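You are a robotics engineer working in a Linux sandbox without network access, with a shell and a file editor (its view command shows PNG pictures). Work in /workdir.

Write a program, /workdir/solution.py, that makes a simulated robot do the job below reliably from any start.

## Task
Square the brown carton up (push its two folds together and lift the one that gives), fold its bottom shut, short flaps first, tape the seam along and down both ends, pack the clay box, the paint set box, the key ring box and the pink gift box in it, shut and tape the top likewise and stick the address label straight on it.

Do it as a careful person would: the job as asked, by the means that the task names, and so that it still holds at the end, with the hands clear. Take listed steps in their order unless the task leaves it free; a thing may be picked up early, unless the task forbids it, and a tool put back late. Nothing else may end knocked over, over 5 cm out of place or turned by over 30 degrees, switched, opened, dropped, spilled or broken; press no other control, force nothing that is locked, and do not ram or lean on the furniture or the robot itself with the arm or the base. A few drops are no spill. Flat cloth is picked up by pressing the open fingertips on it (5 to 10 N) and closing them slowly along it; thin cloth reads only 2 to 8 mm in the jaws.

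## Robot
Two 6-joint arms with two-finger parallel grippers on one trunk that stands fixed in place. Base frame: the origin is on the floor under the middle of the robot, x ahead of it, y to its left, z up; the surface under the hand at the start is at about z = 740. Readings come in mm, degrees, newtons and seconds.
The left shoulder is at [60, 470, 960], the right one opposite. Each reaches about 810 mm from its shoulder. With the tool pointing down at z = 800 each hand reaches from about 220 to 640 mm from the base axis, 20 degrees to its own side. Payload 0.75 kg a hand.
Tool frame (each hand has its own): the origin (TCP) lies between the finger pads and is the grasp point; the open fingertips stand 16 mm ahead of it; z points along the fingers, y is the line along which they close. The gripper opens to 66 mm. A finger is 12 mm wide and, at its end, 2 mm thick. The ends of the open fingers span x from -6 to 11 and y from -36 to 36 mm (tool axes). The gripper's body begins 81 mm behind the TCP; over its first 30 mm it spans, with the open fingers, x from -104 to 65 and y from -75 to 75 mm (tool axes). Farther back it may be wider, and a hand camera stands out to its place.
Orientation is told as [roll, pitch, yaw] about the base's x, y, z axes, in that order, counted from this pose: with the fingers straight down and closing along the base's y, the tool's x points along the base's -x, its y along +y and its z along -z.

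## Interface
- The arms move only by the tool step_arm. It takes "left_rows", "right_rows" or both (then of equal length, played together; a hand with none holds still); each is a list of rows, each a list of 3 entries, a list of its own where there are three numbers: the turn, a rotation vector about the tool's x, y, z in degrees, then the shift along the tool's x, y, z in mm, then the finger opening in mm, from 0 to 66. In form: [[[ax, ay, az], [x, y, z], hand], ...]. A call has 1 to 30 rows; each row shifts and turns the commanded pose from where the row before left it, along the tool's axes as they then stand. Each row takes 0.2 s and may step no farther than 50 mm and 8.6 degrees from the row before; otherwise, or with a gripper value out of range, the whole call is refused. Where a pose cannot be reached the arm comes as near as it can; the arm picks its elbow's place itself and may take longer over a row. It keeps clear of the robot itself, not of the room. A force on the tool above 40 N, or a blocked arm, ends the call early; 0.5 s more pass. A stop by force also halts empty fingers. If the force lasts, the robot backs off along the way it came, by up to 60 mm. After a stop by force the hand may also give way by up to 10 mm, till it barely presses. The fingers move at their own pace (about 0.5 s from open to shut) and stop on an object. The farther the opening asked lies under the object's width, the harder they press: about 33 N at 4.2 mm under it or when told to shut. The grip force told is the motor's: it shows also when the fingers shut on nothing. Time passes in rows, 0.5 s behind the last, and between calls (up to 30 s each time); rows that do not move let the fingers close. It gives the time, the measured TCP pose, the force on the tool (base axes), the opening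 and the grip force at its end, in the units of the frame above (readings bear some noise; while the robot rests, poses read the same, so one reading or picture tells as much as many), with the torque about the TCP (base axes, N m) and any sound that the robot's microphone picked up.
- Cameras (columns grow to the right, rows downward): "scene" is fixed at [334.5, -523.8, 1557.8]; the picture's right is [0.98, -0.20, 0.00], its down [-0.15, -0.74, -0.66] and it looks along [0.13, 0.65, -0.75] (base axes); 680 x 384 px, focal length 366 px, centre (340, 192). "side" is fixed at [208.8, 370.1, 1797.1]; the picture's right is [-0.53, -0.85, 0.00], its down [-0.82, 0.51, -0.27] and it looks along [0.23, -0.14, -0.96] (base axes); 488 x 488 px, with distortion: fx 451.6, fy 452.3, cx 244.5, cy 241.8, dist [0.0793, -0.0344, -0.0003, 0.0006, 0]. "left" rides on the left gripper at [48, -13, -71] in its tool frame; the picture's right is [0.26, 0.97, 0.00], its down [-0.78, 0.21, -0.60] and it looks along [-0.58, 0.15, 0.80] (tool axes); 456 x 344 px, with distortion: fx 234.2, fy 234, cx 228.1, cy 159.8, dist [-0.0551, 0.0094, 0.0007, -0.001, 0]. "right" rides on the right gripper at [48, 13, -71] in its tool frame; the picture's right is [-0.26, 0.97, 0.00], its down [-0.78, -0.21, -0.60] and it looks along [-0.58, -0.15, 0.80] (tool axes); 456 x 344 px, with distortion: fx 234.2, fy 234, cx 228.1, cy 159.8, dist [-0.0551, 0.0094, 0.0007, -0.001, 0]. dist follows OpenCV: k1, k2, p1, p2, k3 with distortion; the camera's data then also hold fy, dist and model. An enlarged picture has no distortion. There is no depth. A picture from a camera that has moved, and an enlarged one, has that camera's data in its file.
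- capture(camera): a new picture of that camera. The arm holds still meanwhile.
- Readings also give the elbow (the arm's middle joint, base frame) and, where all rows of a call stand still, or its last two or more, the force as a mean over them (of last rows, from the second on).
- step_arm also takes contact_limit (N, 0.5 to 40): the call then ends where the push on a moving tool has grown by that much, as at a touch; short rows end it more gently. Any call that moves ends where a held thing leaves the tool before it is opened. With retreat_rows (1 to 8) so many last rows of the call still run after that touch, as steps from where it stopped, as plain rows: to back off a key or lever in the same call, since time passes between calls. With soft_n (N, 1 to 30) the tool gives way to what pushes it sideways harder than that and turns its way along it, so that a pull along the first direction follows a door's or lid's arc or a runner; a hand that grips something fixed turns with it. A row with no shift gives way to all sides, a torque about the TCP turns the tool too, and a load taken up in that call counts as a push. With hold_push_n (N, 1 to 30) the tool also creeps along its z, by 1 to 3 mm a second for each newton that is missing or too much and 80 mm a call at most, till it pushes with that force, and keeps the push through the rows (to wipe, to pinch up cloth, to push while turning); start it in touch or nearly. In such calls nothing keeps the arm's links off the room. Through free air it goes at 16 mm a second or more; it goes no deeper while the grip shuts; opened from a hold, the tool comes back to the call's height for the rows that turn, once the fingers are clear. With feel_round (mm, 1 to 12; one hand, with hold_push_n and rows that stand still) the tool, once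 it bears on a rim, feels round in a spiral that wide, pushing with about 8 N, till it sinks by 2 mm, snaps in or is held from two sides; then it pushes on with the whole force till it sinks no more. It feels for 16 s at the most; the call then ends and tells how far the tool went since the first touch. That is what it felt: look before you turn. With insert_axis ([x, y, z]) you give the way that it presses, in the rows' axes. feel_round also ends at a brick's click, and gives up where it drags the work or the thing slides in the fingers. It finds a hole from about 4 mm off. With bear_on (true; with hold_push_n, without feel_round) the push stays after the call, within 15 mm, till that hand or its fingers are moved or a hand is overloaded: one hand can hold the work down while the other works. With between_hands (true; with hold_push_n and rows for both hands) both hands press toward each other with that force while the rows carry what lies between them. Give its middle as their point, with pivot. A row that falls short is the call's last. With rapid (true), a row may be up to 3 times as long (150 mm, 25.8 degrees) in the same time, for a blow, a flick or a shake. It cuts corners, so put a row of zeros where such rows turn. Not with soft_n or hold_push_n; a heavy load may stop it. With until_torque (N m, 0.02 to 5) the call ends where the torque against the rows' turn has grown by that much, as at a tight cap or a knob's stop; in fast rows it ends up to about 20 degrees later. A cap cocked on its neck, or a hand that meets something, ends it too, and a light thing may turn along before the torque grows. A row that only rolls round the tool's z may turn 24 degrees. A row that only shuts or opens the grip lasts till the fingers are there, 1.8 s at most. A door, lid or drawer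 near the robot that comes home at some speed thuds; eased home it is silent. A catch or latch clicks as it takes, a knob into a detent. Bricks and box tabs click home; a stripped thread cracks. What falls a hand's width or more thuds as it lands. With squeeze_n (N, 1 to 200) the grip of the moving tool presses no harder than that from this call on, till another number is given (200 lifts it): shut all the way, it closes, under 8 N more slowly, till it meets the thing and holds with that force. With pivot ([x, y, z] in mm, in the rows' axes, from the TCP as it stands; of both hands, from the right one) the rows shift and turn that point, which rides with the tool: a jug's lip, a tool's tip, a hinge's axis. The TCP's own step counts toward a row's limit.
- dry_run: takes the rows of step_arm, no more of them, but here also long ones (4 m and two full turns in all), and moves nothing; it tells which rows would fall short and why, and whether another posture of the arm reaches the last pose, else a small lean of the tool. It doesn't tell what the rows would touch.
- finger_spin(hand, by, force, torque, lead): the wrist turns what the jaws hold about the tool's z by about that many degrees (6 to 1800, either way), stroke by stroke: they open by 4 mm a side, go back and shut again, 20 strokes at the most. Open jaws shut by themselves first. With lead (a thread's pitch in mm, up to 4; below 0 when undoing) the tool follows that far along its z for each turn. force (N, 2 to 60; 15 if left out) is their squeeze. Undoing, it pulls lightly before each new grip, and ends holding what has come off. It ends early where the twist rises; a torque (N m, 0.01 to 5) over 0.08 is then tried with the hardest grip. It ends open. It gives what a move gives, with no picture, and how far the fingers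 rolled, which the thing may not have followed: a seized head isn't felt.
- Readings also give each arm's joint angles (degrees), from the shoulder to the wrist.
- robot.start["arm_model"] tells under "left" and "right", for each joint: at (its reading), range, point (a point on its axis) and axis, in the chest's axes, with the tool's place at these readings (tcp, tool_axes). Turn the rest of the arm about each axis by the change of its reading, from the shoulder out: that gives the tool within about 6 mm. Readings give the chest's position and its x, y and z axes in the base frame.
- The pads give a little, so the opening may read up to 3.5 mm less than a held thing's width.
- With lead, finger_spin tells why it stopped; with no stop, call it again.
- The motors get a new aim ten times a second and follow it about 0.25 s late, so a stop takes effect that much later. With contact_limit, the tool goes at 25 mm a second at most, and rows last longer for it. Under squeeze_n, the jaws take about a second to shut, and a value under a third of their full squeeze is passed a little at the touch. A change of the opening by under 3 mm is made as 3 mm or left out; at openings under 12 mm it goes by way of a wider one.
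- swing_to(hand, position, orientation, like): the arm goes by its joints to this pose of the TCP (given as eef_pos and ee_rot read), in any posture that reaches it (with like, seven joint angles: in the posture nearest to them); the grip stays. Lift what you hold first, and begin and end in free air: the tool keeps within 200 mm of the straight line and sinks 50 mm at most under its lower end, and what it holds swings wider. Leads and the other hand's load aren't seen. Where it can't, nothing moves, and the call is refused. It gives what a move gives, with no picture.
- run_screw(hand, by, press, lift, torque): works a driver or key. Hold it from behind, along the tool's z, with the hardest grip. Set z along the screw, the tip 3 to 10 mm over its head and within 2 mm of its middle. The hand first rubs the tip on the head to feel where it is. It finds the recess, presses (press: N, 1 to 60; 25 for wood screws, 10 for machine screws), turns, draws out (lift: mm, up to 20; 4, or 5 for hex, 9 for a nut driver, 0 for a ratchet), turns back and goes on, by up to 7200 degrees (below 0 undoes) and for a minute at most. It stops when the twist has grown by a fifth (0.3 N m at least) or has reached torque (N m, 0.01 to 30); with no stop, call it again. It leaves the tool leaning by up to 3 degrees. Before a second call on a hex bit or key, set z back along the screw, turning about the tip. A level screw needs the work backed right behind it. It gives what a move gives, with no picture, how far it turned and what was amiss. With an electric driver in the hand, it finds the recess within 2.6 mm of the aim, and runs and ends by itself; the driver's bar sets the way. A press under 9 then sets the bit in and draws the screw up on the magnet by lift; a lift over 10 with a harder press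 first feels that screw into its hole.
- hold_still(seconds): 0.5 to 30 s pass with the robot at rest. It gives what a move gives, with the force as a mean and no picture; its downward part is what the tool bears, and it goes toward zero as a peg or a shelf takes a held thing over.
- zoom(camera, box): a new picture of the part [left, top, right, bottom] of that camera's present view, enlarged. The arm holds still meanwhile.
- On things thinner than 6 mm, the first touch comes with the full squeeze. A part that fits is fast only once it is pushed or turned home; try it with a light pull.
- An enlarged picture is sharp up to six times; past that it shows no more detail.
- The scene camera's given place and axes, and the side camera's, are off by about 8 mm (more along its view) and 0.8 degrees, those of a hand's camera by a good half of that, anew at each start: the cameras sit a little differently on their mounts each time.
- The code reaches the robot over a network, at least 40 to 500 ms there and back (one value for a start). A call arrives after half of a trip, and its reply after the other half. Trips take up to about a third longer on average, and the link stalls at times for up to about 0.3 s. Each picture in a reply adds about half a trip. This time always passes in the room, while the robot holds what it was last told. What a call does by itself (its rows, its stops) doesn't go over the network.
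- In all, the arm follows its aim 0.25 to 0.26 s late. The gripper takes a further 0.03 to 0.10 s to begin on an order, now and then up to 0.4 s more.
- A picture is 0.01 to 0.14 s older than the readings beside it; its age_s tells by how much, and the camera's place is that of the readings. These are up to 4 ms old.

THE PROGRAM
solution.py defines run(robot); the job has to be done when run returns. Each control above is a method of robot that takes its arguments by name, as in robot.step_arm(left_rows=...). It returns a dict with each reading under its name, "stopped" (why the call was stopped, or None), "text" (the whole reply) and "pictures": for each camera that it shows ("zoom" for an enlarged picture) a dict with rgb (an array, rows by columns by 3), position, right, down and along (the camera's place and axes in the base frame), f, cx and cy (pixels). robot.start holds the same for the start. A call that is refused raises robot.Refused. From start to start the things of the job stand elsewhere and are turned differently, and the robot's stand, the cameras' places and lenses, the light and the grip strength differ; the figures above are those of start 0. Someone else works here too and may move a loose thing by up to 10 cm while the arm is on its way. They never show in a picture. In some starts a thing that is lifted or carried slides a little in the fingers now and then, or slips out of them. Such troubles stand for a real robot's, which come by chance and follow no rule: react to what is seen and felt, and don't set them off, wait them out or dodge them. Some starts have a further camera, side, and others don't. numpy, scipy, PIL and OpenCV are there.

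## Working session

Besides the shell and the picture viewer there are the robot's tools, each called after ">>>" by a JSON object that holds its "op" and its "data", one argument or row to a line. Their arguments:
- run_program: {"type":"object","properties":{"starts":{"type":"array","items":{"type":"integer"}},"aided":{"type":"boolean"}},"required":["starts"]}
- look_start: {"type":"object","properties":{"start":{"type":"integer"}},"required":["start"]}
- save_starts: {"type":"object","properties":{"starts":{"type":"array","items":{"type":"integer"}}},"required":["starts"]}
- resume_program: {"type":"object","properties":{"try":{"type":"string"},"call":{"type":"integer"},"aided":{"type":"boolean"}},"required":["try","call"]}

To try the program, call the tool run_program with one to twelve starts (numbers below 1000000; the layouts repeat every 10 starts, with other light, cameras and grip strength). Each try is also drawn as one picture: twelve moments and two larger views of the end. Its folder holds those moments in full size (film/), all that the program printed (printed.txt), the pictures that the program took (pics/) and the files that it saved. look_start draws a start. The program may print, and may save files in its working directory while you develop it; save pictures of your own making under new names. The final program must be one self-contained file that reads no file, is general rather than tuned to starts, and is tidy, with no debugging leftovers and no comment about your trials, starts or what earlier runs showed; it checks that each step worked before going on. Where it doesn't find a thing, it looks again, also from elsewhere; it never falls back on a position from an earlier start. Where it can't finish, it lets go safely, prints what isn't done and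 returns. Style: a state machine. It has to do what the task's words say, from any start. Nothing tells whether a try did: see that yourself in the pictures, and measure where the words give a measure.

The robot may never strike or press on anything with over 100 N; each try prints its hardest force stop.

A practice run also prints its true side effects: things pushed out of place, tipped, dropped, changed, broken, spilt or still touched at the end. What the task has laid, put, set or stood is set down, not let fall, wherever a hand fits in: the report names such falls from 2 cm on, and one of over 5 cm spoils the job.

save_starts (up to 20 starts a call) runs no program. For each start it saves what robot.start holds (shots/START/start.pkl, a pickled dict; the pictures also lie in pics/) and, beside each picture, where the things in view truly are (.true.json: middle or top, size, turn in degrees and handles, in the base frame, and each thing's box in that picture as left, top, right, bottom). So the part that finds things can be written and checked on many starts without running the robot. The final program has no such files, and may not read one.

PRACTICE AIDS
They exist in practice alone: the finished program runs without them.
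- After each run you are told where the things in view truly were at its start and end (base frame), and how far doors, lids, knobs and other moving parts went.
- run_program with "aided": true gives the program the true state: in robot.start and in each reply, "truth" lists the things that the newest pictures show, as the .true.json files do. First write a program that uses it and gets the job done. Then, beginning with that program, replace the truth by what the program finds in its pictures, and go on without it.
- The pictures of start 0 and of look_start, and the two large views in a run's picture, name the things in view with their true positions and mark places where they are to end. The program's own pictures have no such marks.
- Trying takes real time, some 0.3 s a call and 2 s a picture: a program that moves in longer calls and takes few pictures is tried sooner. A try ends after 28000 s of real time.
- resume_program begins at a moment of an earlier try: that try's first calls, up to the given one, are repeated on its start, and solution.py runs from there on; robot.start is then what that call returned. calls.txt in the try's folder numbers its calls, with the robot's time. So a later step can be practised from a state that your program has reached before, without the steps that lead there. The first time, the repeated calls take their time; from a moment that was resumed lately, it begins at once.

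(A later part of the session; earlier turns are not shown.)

```bash
cd /workdir/dev/src; cat c_plan.py d_see.py
```

```text
# ---------------------------------------------------------------------------------------------------- planning

TABLE = 740.
STAND = Block((0, 0, 435), (400, 1400, 800))
ROOM = [Block((1000, 0, TABLE - 40), (1600, 1600, 80)), STAND,
        Block((755, 350, 873), (230, 420, 270)), Block((500, 780, 1000), (2000, 260, 2000))]


def lattice(low, high, step=14):
    """Points on the edges of a block."""
    ticks = [np.linspace(a, b, int((b - a) / step) + 2) for a, b in zip(low, high)]
    points = np.stack(np.meshgrid(*ticks), -1).reshape(-1, 3)
    return points[((points == low) | (points == high)).sum(1) >= 2]


FINGER = np.array([(x, y, 16 - length) for length in (0, 8, 16, 26, 36, 48, 61, 74, 88) for k in [min(1, length / 62)]
                   for x in np.linspace(-6 - 20 * k, 6 + 28 * k, 3) for y in (0, 2 + 27 * k)])
PALM = np.vstack([lattice((-30, -76, -100), (22, 76, -72)), lattice((-104, -27, -135), (-30, 27, -88)),
                  lattice((38, -25, -87), (62, 25, -61)), lattice((-35, -35, -225), (38, 35, -100), 22)])


def fingers(jaw):
    return [(FINGER + Y * jaw / 2) * vec(1, sign, 1) for sign in (1, -1)]


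def clearance(pose, blocks, behind=0):
    """Least distance of the blocks from the hand, leaving out the first `behind` mm of the fingers."""
    points = np.vstack(fingers(pose.jaw) + [PALM])
    points = points[points[:, 2] <= 16 - behind] @ pose.R.T + pose.p
    return min(block.distance(points).min() for block in blocks)


def arm_balls(side, q, jaw, held):
    """Centres and radii of balls that wrap an arm and what it holds, and its wrist."""
    _, elbow, wrist, R = chain(side, q)
    hand = [(2 * k, sign * (jaw / 2 + 1 + 4.2 * k), 12 - 19 * k, 7 + 7.5 * k)
            for sign in (-1, 1) for k in (0, .5, 1, 1.7, 2.4, 3.2)]
    hand += [(-4, y, -88, 29) for y in (-56, -28, 0, 28, 56)] + [(0, 0, z, 44) for z in (-125, -165, -205)]
    hand += [(-80, 0, -112, 36), (-48, 0, -108, 33), (50, -10, -74, 22), (50, 10, -74, 22)]
    hand = np.vstack([hand, held])
    links = np.vstack([np.linspace(wrist, elbow, 8)[1:], np.linspace(elbow, SHOULDER[side], 7)[1:-1]])
    centres = np.vstack([(hand[:, :3] + Z * HAND) @ R.T + wrist, links])
    return centres, np.append(hand[:, 3], np.full(len(links), 42.)), wrist


class Space:
    """The joint space of one arm among blocks and the other arm."""

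    def __init__(self, arm, other, blocks, jaw):
        self.arm, self.jaw = arm, jaw
        self.other = arm_balls(other.side, other.posture, other.jaw, other.held)
        self.centres, self.turns, self.halves = (np.array([getattr(b, k) for b in blocks])
                                                 for k in ('centre', 'R', 'half'))

    def room(self, q):
        centres, radii, wrist = arm_balls(self.arm.side, q, self.jaw, self.arm.held)
        over_stand = wrist[0] < 265 and wrist[2] < 912
        if joint_margin(q - self.arm.offset) < 2 or not 20 < q[2] < 170 or abs(q[4]) < 12 or over_stand:
            return -1e3
        d = np.abs((centres - self.centres[:, None]) @ self.turns) - self.halves[:, None]
        d = norm(np.maximum(d, 0), axis=-1) + np.minimum(d.max(-1), 0)
        apart = norm(centres[:, None] - self.other[0], axis=-1) - self.other[1] - 10
        return min((d - radii).min(), (apart - radii[:, None]).min())

    def way(self, start, end, gap=22):
        """Postures from start to end with free straight moves between them, found by two random trees."""
        ends = [(q, self.room(q)) for q in (start, end)]

        def free(a, b):
            steps = np.linspace(a, b, 2 + int(np.abs(b - a) @ vec(10, 10, 7, 4, 4, 2) / 22))[1:]
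            return all(self.room(q) > min([gap] + [room - 2 + np.abs(q - e).max() * (.8 if room > -1e3 else 60)
                                                   for e, room in ends])
                       for k in (4, 2, 6, 0, 1, 3, 5, 7) for q in steps[k::8])

        def branch(tree, q):
            return min(tree, key=lambda way: np.abs(way[-1] - q).sum())

        if free(start, end):
            return [start, end]
        random, trees = np.random.default_rng(0), [[[start]], [[end]]]
        for i in range(1500):
            q = start + (end - start) * random.random() - vec(0, 12, 6, 0, 0, 0)
            q += random.normal(size=6) * vec(14, 18, 22, 16, 18, 16) * (1 + i / 300)
            mine = branch(trees[i % 2], q)
            q = mine[-1] + (q - mine[-1]) * min(1, (6 + 30 * random.random()) / np.abs(q - mine[-1]).max())
            if not free(mine[-1], q):
                continue
            trees[i % 2].append(mine + [q])
            theirs = branch(trees[1 - i % 2], q)
            if free(q, theirs[-1]):
                way = (mine + [q] + theirs[::-1])[::-1 if i % 2 else 1]
                kept = [0]
                while kept[-1] < len(way) - 1:
                    j = kept[-1]
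                    kept.append(next(k for k in range(len(way) - 1, j, -1) if k == j + 1 or free(way[j], way[k])))
                return [way[k] for k in kept]
        raise Unreachable(f'no free way for the {self.arm.side} arm')


def joint_path(arm, way, jaw, step=42, turn=7.5):
    """Poses, one a row, along straight lines in joint space."""
    path = []
    for a, b in zip(way, way[1:]):
        probes = [arm.at(q) for q in np.linspace(a, b, 9)]
        rows = 8 * max(max(norm(u.p - v.p) / step, norm(rotvec(u.R.T @ v.R)) / turn) for u, v in zip(probes, probes[1:]))
        rows = math.ceil(max(rows, np.abs(b - a).max() / 12, 1))
        path += [arm.at(q).having(jaw=jaw, push=ZERO) for q in np.linspace(a, b, rows + 1)[1:]]
    return path


# ------------------------------------------------------------------------------------------------------ vision
# A shape is an array of solids. A solid is a slanted block: a corner and the three edges that leave it.

CORNERS = np.array([[i, j, k] for i in (0, 1) for j in (0, 1) for k in (0, 1)], float)
EDGES = np.array([(a, b) for a in CORNERS for b in CORNERS if (b - a).sum() == 1 and (b >= a).all()])


def solid(low, high):
    return np.vstack([low, np.diag(np.subtract(high, low))]).astype(float)


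def posed(shape, origin, R):
    shape = np.asarray(shape) @ R.T
    shape[:, 0] += origin
    return shape


def points_of(shape, which, where):
    return shape[which, 0] + np.einsum('nk,nkd->nd', where, shape[which, 1:])


def struck(shape, eye, points):
    """Whether the ray from the eye through each point meets the shape."""
    inverses = np.linalg.inv(shape[:, 1:])
    start = np.einsum('sd,sdk->sk', eye - shape[:, 0], inverses)[:, None]
    along = (points - eye) @ inverses + 1e-12
    a, b = -start / along, (1 - start) / along
    near, far = np.minimum(a, b).max(2), np.maximum(a, b).min(2)
    return ((near < far) & (far > 0)).any(0)


def outline(shape, eye, step):
    """Points of the shape's outline as seen from the eye: solid, place in it, outward direction."""
    which, where, along = [], [], []
    for i, block in enumerate(shape):
        for a, b in EDGES:
            edge = (b - a) @ block[1:]
            count = int(norm(edge) / step)
            if count:
                which.append(np.full(count, i))
                where.append(a + np.outer((np.arange(count) + .5) / count, b - a))
                along.append(np.tile(edge, (count, 1)))
    which, where = np.concatenate(which), np.vstack(where)
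    points = points_of(shape, which, where)
    out = np.cross(np.vstack(along), points - eye)
    out /= norm(out, axis=1)[:, None] + 1e-9
    ahead, behind = (struck(shape, eye, points + out * .3 * sign) | struck(shape, eye, points + out * 4 * sign)
                     for sign in (1, -1))
    rim = ahead != behind
    return which[rim], where[rim], np.where(ahead[:, None], -out, out)[rim]


def ramp(value, low, high):
    return np.clip((value - low) / (high - low), 0, 1)


class View:
    """A picture with its camera's place, and its colours balanced on what is grey in it."""

    def __init__(self, camera, picture):
        self.camera = camera
        self.focus = vec(picture['f'], picture.get('fy', picture['f']))
        self.centre = vec(picture['cx'], picture['cy'])
        self.lens = picture.get('dist')
        u, _, v = np.linalg.svd(np.column_stack([picture[k] for k in ('right', 'down', 'along')]))
        self.told = self.pose = Pose(np.array(picture['position'], float), u @ v)
        rgb = cv2.GaussianBlur(picture['rgb'].astype(np.float32), (0, 0), .7) + 1
        sample = rgb[::4, ::4].reshape(-1, 3)
        share = sample / sample.sum(1, keepdims=True)
        grey = (np.ptp(share, axis=1) < .085) & (sample.mean(1) > 60) & (sample.max(1) < 245)
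        if grey.mean() > .05:
            rgb /= 3 * np.median(share[grey], 0).astype(np.float32)
        self.light = rgb.mean(2)
        self.red, self.green, self.blue = np.moveaxis(rgb / (3 * self.light[..., None]), 2, 0)
        self.blind = np.zeros(self.light.shape, np.uint8)
        self.ground = np.median(sample.mean(1)[sample.mean(1) > 60])
        self.inks = {}

    def project(self, points, pose=None):
        pose = pose or self.pose
        v = (points - pose.p) @ pose.R
        xy = v[..., :2] / np.maximum(v[..., 2:], 1)
        if self.lens is not None:
            k1, k2, p1, p2, k3 = self.lens
            r2 = np.minimum((xy ** 2).sum(-1, keepdims=True), 3)
            skew = 2 * (xy[..., :1] * p2 + xy[..., 1:] * p1)
            xy = xy * (1 + r2 * (k1 + r2 * (k2 + r2 * k3)) + skew) + r2 * vec(p2, p1)
        return xy * self.focus + self.centre

    def on_plane(self, pixels, z):
        """Where the rays through these pixels come to the height z."""
        K = np.array([[self.focus[0], 0, self.centre[0]], [0, self.focus[1], self.centre[1]], [0, 0, 1]])
        xy = cv2.undistortPoints(np.asarray(pixels, float).reshape(-1, 1, 2), K, self.lens).reshape(-1, 2)
        rays = np.column_stack([xy, np.ones(len(xy))]) @ self.pose.R.T
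        return self.pose.p + rays * ((z - self.pose.p[2]) / np.minimum(rays[:, 2:], -1e-6))

    def cover(self, points):
        """Blind the part of the picture behind the hull of these points."""
        points = points[(points - self.pose.p) @ self.pose.R[:, 2] > 8]
        if len(points) > 2:
            cv2.fillConvexPoly(self.blind, cv2.convexHull(np.clip(self.project(points), -4e3, 4e3).astype(np.int32)), 1)

    def ink(self, colour):
        """How well each pixel has the colour, from 0 to 1; not a number where that cannot be told."""
        if colour not in self.inks:
            self.inks[colour] = np.where(self.blind, np.nan, colour(self)).astype(np.float32)
        return self.inks[colour]

    def sample(self, colour, pixels):
        flat = (pixels - .5).astype(np.float32).reshape(len(pixels), -1, 2)
        ink = cv2.remap(self.ink(colour), flat[..., 0], flat[..., 1], cv2.INTER_LINEAR, borderValue=np.nan)
        return ink.reshape(pixels.shape[:-1])

    def edges(self, shape, colour, reach, step):
        """For the outline's points: the colour's nearest border within `reach` mm across the outline."""
        which, where, out = outline(shape, self.pose.p, step)
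        points = points_of(shape, which, where)
        pixels = self.project(points)
        across = self.project(points + out) - pixels
        scale = norm(across, axis=1) + 1e-9
        across /= scale[:, None]
        pace = max(.5, reach * np.median(scale) / 40) if len(points) else 1
        span = int(max(reach * np.median(scale), 2.5) / pace) if len(points) else 1
        offsets = np.arange(-span - 6, span + 7) * pace
        seen = np.isfinite(self.sample(colour, pixels[:, None] + offsets[[span, span + 12], None] * across[:, None])).all(1)
        ink = self.sample(colour, pixels[:, None] + offsets[:, None] * across[:, None])
        drop = np.nan_to_num((ink[:, 3:-9] - ink[:, 9:-3]) * (ink[:, 12:] < .45) * (ink[:, :-12] > .4))
        offsets = offsets[6:-6]
        best = (drop * np.exp(-.5 * (offsets / offsets[-1]) ** 2)).argmax(1)
        peak = drop[np.arange(len(drop)), best]
        weights = np.maximum(drop - .5 * peak[:, None], 0) * (np.abs(np.arange(len(offsets)) - best[:, None]) < 6)
        borders = pixels + across * ((weights @ offsets) / (weights.sum(1) + 1e-9))[:, None]
        found = peak > .3
        return Edges(which[found], where[found], borders[found], (across / scale[:, None])[found], (seen | found).sum())


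class Edges(NamedTuple):
    which: np.ndarray
    where: np.ndarray
    pixels: np.ndarray
    across: np.ndarray  # mm outward for a pixel to the right and one down
    expected: int


class Fit(NamedTuple):
    x: np.ndarray
    doubt: np.ndarray  # how far off each number may be
    share: float  # of the outline in view, the part that lies on a border of the colour
    count: int  # the number of outline points in that part


def kraft(view):
    warm = view.red - view.blue
    return np.where((view.light < 52) & (warm < .1), np.nan, ramp(warm, .02, .14))


def search(views, model, starts, colour, reach, pace):
    """The best of the starts, each shifted in its first two numbers (x, y) over a grid."""
    ticks = np.arange(-int(reach / pace), int(reach / pace) + 1) * pace
    shifts = np.stack(np.meshgrid(ticks, ticks, [0.]), -1).reshape(-1, 1, 3)
    best = (-np.inf, None)
    for x in starts:
        shape, score = model(x), 0
        for view in views:
            which, where, out = outline(shape, view.pose.p, 2 * pace)
            points = points_of(shape, which, where) + shifts
            inside, outside = (view.sample(colour, view.project(points + out * sign * pace)) for sign in (-1, 1))
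            score = score + np.nansum(inside - .5, 1) + np.nansum(.5 - outside, 1) + np.nansum(inside * (1 - outside), 1)
        i = int(np.argmax(score))
        if score[i] > best[0]:
            best = (score[i], x + np.append(shifts[i, 0, :2], np.zeros(len(x) - 2)))
    return best[1]


def fit(views, model, x, spread, colour, reaches=(16, 9, 5, 3, 3), step=7, cameras=None, marks=None):
    """Lay the outline of model(x) on the colour's borders in all views, starting from x, which may be off by spread.

    With cameras(x), x moves the cameras too; marks() then gives further misses to make small."""
    x, spread = np.array(x, float), np.array(spread, float)
    likely = x.copy()
    cameras = cameras or (lambda _: [view.pose for view in views])

    def misses(x):
        shape = model(x)
        return np.concatenate([((view.project(points_of(shape, e.which, e.where), pose) - e.pixels) * e.across).sum(1)
                               for view, pose, e in zip(views, cameras(x), edges)] + ([marks()] if marks else []))

    for reach in reaches:
        for view, pose in zip(views, cameras(x)):
            view.pose = pose
        edges = [view.edges(model(x), colour, reach, step) for view in views]
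        miss, noise = misses(x), max(.6, reach / 5)
        slopes = np.column_stack([(misses(x + h) - miss) / 1e-3 for h in np.diag(spread * 1e-3)])
        change, pull = np.zeros(len(x)), (likely - x) / spread
        for loose in (4, 2, 1, 1, 1):
            weights = 1 / (1 + ((miss + slopes @ change) / (noise * loose)) ** 2) ** 1.5 / (3 * noise) ** 2
            normal = slopes.T @ (slopes * weights[:, None]) + np.eye(len(x))
            change = np.linalg.solve(normal, pull - slopes.T @ (weights * miss))
        x += change * spread
    for view, pose in zip(views, cameras(x)):
        view.pose = pose
    count = int((np.abs(misses(x)[:sum(len(e.which) for e in edges)]) < 2).sum())
    doubt = np.sqrt(np.diag(np.linalg.inv(normal))) * spread
    return Fit(x, doubt, count / max(1, sum(e.expected for e in edges)), count)


# ------------------------------------------------------------------------------------------ the things' shapes

LENGTH, WIDTH, CARD, FLAP = 220., 150., 3.5, 75.  # the carton inside, its card, its flaps
HINGES = (47., 50.5)  # of the short and the long flaps, from the middle of the walls


def tube(skew, upper=(0, 0, 0, 0), lower=(0, 0, 0, 0)):
    """The carton round the middle of its front wall, with x toward its left end, y out of that wall, z along the tube.

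    `skew` is 90 when it is square; the flaps (left, back, right, front) are folded inward by the angles given."""
    side = WIDTH * vec(-cos(skew), -sin(skew), 0)
    corners = [X * LENGTH / 2, X * LENGTH / 2 + side, side - X * LENGTH / 2, -X * LENGTH / 2]
    shape = []
    for i, corner in enumerate(corners):
        run, hinge = corners[(i + 1) % 4] - corner, HINGES[i % 2]
        along = unit(run)
        out = vec(-along[1], along[0], 0)
        shape.append((corner - Z * hinge, run, Z * 2 * hinge, out * CARD))
        for up, fold in ((Z, upper[i]), (-Z, lower[i])):
            face = (out * cos(fold) + up * sin(fold)) * CARD
            shape.append((corner + along * 3 + up * hinge + (out * CARD - face) / 2, run - along * 6,
                          (up * cos(fold) - out * sin(fold)) * FLAP, face))
    return np.array(shape)


LYING, UPTURNED, UPRIGHT = 'lying', 'upturned', 'upright'
WAIST = {UPTURNED: TABLE + 126, UPRIGHT: TABLE + 52.5}


class Carton:
    """Where the carton is and how it is folded.

    x, y: the middle of its plan or, while it lies, of the wall that it lies on. t points along its length to the left
    end, w across it to the back. The flaps are the upper ones (left, back, right, front), folded inward."""

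    def __init__(self, stance, x, y, heading, skew=90., *flaps):
        self.stance, self.heading, self.skew, self.flaps = stance, heading, skew, flaps or (0, 0, 0, 0)
        self.numbers = vec(x, y, heading, skew, *self.flaps)
        self.centre, self.t, self.w = vec(x, y, 0), rot(Z, heading) @ X, rot(Z, heading) @ -Y
        if stance != LYING:
            self.short_hinge, self.long_hinge = (WAIST[stance] + hinge for hinge in HINGES)
            self.top = self.long_hinge + 2

    def point(self, s, w, z):
        return self.centre + self.t * s + self.w * w + Z * z

    def folded(self, *flaps, skew=90.):
        return Carton(self.stance, *self.numbers[:3], skew, *flaps)

    def toward(self, other, share):
        return Carton(self.stance, *(self.numbers + (other.numbers - self.numbers) * share))

    @property
    def shape(self):
        if self.stance == LYING:
            return posed(tube(self.skew), self.point(0, 0, TABLE + CARD), np.column_stack([self.t, -Z, -self.w]))
        origin = self.point(WIDTH / 2 * cos(self.skew), -WIDTH / 2 * sin(self.skew), WAIST[self.stance])
        return posed(tube(self.skew, self.flaps, [90 * (self.stance == UPRIGHT)] * 4), origin, rot(Z, self.heading))

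    @property
    def block(self):
        return bounds(self.shape, self.heading)


def bounds(shape, yaw):
    """The upright block round a shape, down to the table."""
    corners = (shape[:, :1] + CORNERS @ shape[:, 1:]).reshape(-1, 3) @ rot(Z, yaw)
    low, high = np.append(corners[:, :2].min(0), TABLE), corners.max(0)
    return Block(rot(Z, yaw) @ (low + high) / 2, high - low, yaw)


def lying_carton(x):
    return Carton(LYING, *x).shape


def green_over(view):
    return view.green - (view.red + view.blue) / 2


def blue(view):
    return ramp(view.blue - view.red, .03, .11)


def green(view):
    return ramp(green_over(view), .025, .07)


def pink(view):
    warm = view.red - view.blue
    return ramp(-green_over(view) - .2 * warm, .015, .04) * ramp(warm, 0, .04)


def red(view):
    return ramp(view.red - view.green - .6 * (view.green - view.blue), .12, .26)


def white(view):
    return ramp(view.light / view.ground, 1.2, 1.6) * ramp(-np.abs(green_over(view)), -.05, -.03) * (1 - blue(view))


def white_and_orange(view):
    warm = view.red - view.blue
    return np.maximum(white(view), ramp(-green_over(view), .01, .035) * ramp(warm, .17, .22) * (1 - pink(view)))


def disc(centre, radius):
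    bar = [solid((-radius, -.2 * radius, -1), (radius, .2 * radius, 0))]
    return np.vstack([posed(bar, centre, rot(Z, angle)) for angle in np.arange(0, 180, 22.5)])


def box(size):
    return np.array([solid(vec(*size) * vec(-.5, -.5, 0), vec(*size) * vec(.5, .5, 1))])


class Kind(NamedTuple):
    """A thing that lies flat: its shape in its colour, the height of its origin, and the headings it may have."""
    shape: np.ndarray
    colour: object
    height: float
    headings: range

    def at(self, x):
        """x: the origin's x and y, the heading, the origin's height."""
        return posed(self.shape, vec(x[0], x[1], x[3]), rot(Z, x[2]))


CLAY, PAINT, KEYS, GIFT = 'clay box', 'paint set box', 'key ring box', 'pink gift box'
LABEL, GUN, BOARD = 'address label', 'tape gun', 'board'
SIZES = {CLAY: (100, 50, 32), PAINT: (105, 40, 28), KEYS: (62, 44, 24), GIFT: (50, 50, 36), LABEL: (114, 76, .5)}
KINDS = {name: Kind(box(SIZES[name]), colour, TABLE + 9, range(0, 180, 12))
         for name, colour in ((PAINT, blue), (KEYS, green), (GIFT, pink))}
KINDS[CLAY] = Kind(np.array([solid((-50, -25, 31), (50, 25, 32))]), white_and_orange, TABLE + 9, range(0, 180, 12))
KINDS[BOARD] = Kind(box((330, 200, 9)), kraft, TABLE, range(0, 180, 6))
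KINDS[LABEL] = Kind(box(SIZES[LABEL]), white, TABLE + 75, range(-60, 61, 10))
# The gun's frame: the origin in the roller, x from the handle toward the roller, y toward the roll.
KINDS[GUN] = Kind(np.vstack([[solid((-294, 22.5, -13.5), (-169, 43.5, 13.5))], disc(vec(-108.5, 59.5, 25), 37)]),
                  red, TABLE + 29, range(-60, 61, 6))


def locate(views, name, near, reach):
    """Find a thing within reach of a point."""
    kind = KINDS[name]
    x = search(views, kind.at, [vec(*near[:2], a, kind.height) for a in kind.headings], kind.colour, reach, 7)
    return fit(views, kind.at, x, (15, 15, 12, 3), kind.colour, (12, 8, 5, 3, 3), step=5)


def room_taken(name, x):
    """The block that a thing takes up; the label's includes its feeder."""
    whole = {LABEL: [solid((-57, -60, 0), (86, 60, 1))], GUN: [solid((-295, -12, 0), (12, 113, 29))]}
    return bounds(posed(whole.get(name, KINDS[name].shape), vec(x[0], x[1], x[3]), rot(Z, x[2])), x[2])
```

```bash
cd /workdir/dev/src; cat e_rig.py f_hands.py
```

```text
# --------------------------------------------------------------------------------------- the robot as a whole

PARKED = {side: Pose(vec(330, -MIRROR[side] * 440, 1060), DOWN, 66) for side in SIDES}
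TIP_CORNERS = np.array([(8, 32.4, 16), (8, -32.4, 16)])


def nudged(pose, error):
    """The pose turned and shifted along its own axes by six numbers."""
    return Pose(pose.p + pose.R @ error[3:], pose.R @ from_rotvec(error[:3]))


class Rig(Arms):
    """The arms with their cameras and with what they know to be in the way."""

    def __init__(self, robot):
        super().__init__(robot)
        start = robot.start
        self.fixed = {name: View(name, picture) for name, picture in start['pictures'].items() if name not in SIDES}
        self.camera_error = {name: np.zeros(6) for name in start['pictures']}
        self.mount = {}
        for side in SIDES:
            R = Rotation.from_euler('xyz', start[side + '_ee_rot'], degrees=True).as_matrix() @ DOWN
            camera = View(side, start['pictures'][side]).told
            self.mount[side] = Pose(R.T @ (camera.p - start[side + '_eef_pos']), R.T @ camera.R)
        self.obstacles = {}

    def blocks(self, but=()):
        return ROOM + [block for name, block in self.obstacles.items() if name not in but]

    def space(self, side, jaw):
        return Space(self.arm[side], self.arm[OTHER[side]], self.blocks(), jaw)

    def go_posture(self, side, q, jaw=None, step=42, turn=7.5):
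        """Go through free air to a posture with the wrist bent as it is now."""
        arm = self.arm[side]
        jaw = arm.jaw if jaw is None else jaw
        for tries_left in (2, 1, 0):
            try:
                if arm.adrift:
                    self.swing(side, arm.posture)
                way = self.space(side, max(jaw, arm.jaw)).way(arm.posture, q)
                return self.play({side: joint_path(arm, way, jaw, step, turn)})
            except Stopped:
                if not tries_left:
                    raise
                step, turn = step / 2, turn / 1.5

    def go(self, side, pose, **pace):
        arm = self.arm[side]
        postures = arm.postures(pose, bent=arm.posture[4], margin=2)
        if not postures:
            raise Unreachable(f'the {side} hand cannot reach {pose.p.round()}')
        self.go_posture(side, postures[0], pose.jaw, **pace)

    def camera_pose(self, view):
        """Where the view's camera truly was."""
        pose = view.told
        if view.camera in SIDES:
            arm, mount = self.arm[view.camera], self.mount[view.camera]
            tool = arm.at(view.reading + arm.offset)
            pose = Pose(tool.p + tool.R @ mount.p, tool.R @ mount.R)
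        return nudged(pose, self.camera_error[view.camera])

    def prepared(self, view):
        """The view with its camera put right and the robot's own parts blinded out."""
        if view.camera in SIDES:
            arm, mount = self.arm[view.camera], self.mount[view.camera]
            R = view.told.R @ mount.R.T
            view.reading = nearest(inverse(arm.side, Pose(view.told.p - R @ mount.p, R)) or [arm.reading], arm.reading)
        view.pose = self.camera_pose(view)
        for arm in self.arm.values():
            pose = arm.pose
            halo = vec(1, 1, 1) * (2 * CORNERS - 1)[:, None] * (1.5 if arm.side == view.camera else 4)
            for finger in fingers(arm.opening):
                view.cover((finger + halo).reshape(-1, 3) @ pose.R.T + pose.p)
            if arm.side != view.camera:
                centres, radii, _ = arm_balls(arm.side, arm.q, arm.opening, arm.held)
                ring = np.array([view.pose.R @ vec(cos(a), sin(a), 0) for a in range(0, 360, 30)])
                for centre, radius in zip(centres[12:], radii[12:]):
                    view.cover(centre + ring * (radius + 3))
        return view

    def picture(self, camera):
        return self.prepared(View(camera, self.call('capture', camera=camera)['pictures'][camera]))

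    def close_ups(self, point, size):
        """Enlarged pictures of the fixed cameras round a point, from those that have it in view."""
        views = []
        for name, whole in self.fixed.items():
            pose = self.camera_pose(whole)
            middle, corner = whole.project(point, pose), whole.light.shape[::-1]
            half = whole.focus[0] * size / 2 / norm(point - pose.p)
            if (middle > 0).all() and (middle < corner).all():
                box = np.concatenate([np.maximum(middle - half, 0), np.minimum(middle + half, corner)])
                reply = self.call('zoom', camera=name, box=[int(v) for v in box])
                views.append(self.prepared(View(name, reply['pictures']['zoom'])))
        return views

    def viewpoint(self, side, point, bearing, slope, spin, distance):
        """The pose whose camera sees the point from this bearing and slope, a little above its picture's middle."""
        gaze = -(rot(Z, bearing) @ vec(cos(slope), 0, sin(slope)))
        camera = axes_zy(gaze, rot(Z, bearing) @ -X + Z * 1e-3) @ rot(Z, spin) @ rot(X, -13)
        R = camera @ self.mount[side].R.T
        return Pose(point - gaze * distance - R @ self.mount[side].p, R, 66)

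    def look(self, side, point, bearing, slope, distance):
        """A picture of the point by the hand's camera, from as near the given side as the arm can get; or none."""
        arm, space = self.arm[side], self.space(side, 66)
        for turned in (0, 20, -20, 45, -45):
            poses = [self.viewpoint(side, point, bearing + turned, slope, spin, distance) for spin in range(-180, 180, 15)]
            postures = [q for pose in poses for q in arm.postures(pose, 1, 10) if q[2] > 45 and space.room(q) > 25]
            if postures:
                self.go_posture(side, nearest(postures, arm.postures(PARKED[side], 1)[0]), 66)
                return [self.picture(side)]
        return []

    def park(self, *sides):
        for side in sides:
            self.go(side, PARKED[side])

    def fingertips(self, side, views):
        """Pixels of the open fingertips' corners. The fingers are what stays dark in all of a hand's pictures."""
        bright = cv2.resize(np.max([view.light for view in views], 0), None, fx=4, fy=4, interpolation=cv2.INTER_CUBIC)
        pixels = []
        for corner in TIP_CORNERS:
            tip, root = views[0].project(np.array([corner, corner * vec(0, 1.4, -1.2)]), self.mount[side])
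            window = np.mgrid[-130:130, -130:130].reshape(2, -1).T + (tip * 4).astype(int)
            light = bright[window[:, 1], window[:, 0]]
            dark = (window[light < np.percentile(light, 5) + 28] + .5) / 4
            ahead = dark @ unit(tip - root)
            pixels.append(dark[ahead > ahead.max() - .5].mean(0))
        return np.array(pixels)

    def fit_errors(self, views, carton):
        """Fit the errors of the arms and the cameras, together with the place of the flat carton."""
        own = {side: [view for view in views if view.camera == side] for side in SIDES}
        tips = {side: self.fingertips(side, own[side]) for side in SIDES}

        def cameras(x):
            self.left.offset, self.left.seat, self.right.offset, self.right.seat, *errors = x[3:].reshape(-1, 6)
            self.camera_error = dict(zip(self.camera_error, errors))
            return [self.camera_pose(view) for view in views]

        def marks():
            misses = [own[side][0].project(TIP_CORNERS, nudged(self.mount[side], self.camera_error[side])) - tips[side]
                      for side in SIDES]
            return np.tile(np.ravel(misses) * .4, 30)

        spread = np.concatenate([(30, 30, 3)] + [(1, 1, 1, 2.5, 2.5, 3), (.4, .4, .01, 5, 4, 3)] * 2 + [
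            (.35, .35, .35, 4, 4, 5) if name in SIDES else (.8, .8, .8, 8, 8, 12) for name in self.camera_error])
        result = fit(views, lambda x: lying_carton((*x[:3], 2)), np.append(carton[:3], np.zeros(len(spread) - 3)),
                     spread, kraft, (45, 35, 25, 16, 10, 6, 4, 3), cameras=cameras, marks=marks)
        for arm in self.arm.values():
            arm.adopt()
        return result


# ------------------------------------------------------------------------------ where the hands go on the carton

def pressers(carton, push, lift=0):
    """Both hands' open fingertips on the flat carton."""
    R = rot(Z, carton.heading - 90) @ DOWN
    return [placed(carton.point(s, 0, TABLE + 9 + lift), R, 66, -Z * push) for s in (30, -180)]


def chisels(carton, angle, aside, off=0., lift=0.):
    """The left fingers, shut, at the fold on the table; one right finger in the notch of the fold that rises."""
    def by_angle(angles, values):
        return np.interp(angle, angles, values)

    square = rot(Z, carton.heading - 90)
    along = carton.t * by_angle((15, 35, 60, 90, 104, 115), (18, 12, 9, 4, 3, 0)) * (not off)
    down = Z * by_angle((15, 35, 60, 90, 130), (0, 3, 9, 14, 12)) * (not off)
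    notch = carton.point(-LENGTH / 2 - WIDTH * cos(angle) - 1.5 * sin(angle) - off, aside,
                         TABLE + CARD + WIDTH * sin(angle) + lift)
    return (placed(carton.point(LENGTH / 2 + 1 + off, aside, TABLE + 3 + lift),
                   square @ rot(X, -by_angle((65, 100), (28, 41))) @ DOWN, 0, -along, spot=(0, -2, 16)),
            placed(notch, square @ rot(X, by_angle((8, 45, 90), (15, 40, 45))) @ DOWN, 66, along - down,
                   spot=(0, -33, 16)))


def opening_path(flat, goal, aside, angles):
    """The chisels at each angle, while the carton is taken from where it lay to the goal."""
    return [chisels(flat.toward(goal, ramp(angle, 20, 60)), angle, aside) for angle in angles]


def on_flap(hinge, out, angle, radius, off):
    """A point `off` outside a flap that is folded inward by the angle; `out` is its wall's outward direction."""
    return hinge + out * (off * cos(angle) - radius * sin(angle)) + Z * (radius * cos(angle) + off * sin(angle))


def fork(carton, angle, off, aside):
    """The open right hand: one fingertip on the right short flap, the other finger's pad on the back long flap."""
    R = axes_zx((carton.t * cos(35) - carton.w * sin(35)) * sin(65) - Z * cos(65), -Z)
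    hinge = carton.point(-LENGTH / 2, 24.4 + aside, carton.short_hinge)
    point = on_flap(hinge, -carton.t, angle, 45, off + CARD + 6 * abs(sin(25 - angle)))
    return placed(point, R, 66, spot=(0, -33 * np.sign(R[:, 1] @ carton.w), 16))


def straddlers(carton, inside, depth, jaw=66):
    """Both hands astride the end walls, their middles `inside` them and their tips `depth` under the hinges."""
    R = axes_zx(leaning(-carton.w, 13), -carton.w)
    return [placed(carton.point(end * (LENGTH / 2 - inside), 18, carton.short_hinge - depth), R, jaw) for end in (1, -1)]


def folders(carton, angle, radius=50, off=0, push=0):
    """Both hands' shut fingertips on the long flaps."""
    lean = np.interp(angle, (0, 90), (29, 42))
    poses = []
    for side in (1, -1):
        out = carton.w * side
        R = axes_zy(leaning(carton.t * side, 25) * cos(lean) - out * sin(lean), carton.w)
        point = on_flap(carton.point(-15, 76.75 * side, carton.long_hinge), out, angle, radius, off + 5.5)
        poses.append(placed(point, R, 0, -push * (out * cos(angle) + Z * sin(angle))))
    return poses


def seam_holder(carton, aside, height, push=0):
    """The open left hand with a fingertip on each long flap."""
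    return placed(carton.point(42, aside, carton.top + height), axes_zx(leaning(carton.t, 35), carton.t), 66, -Z * push)
```

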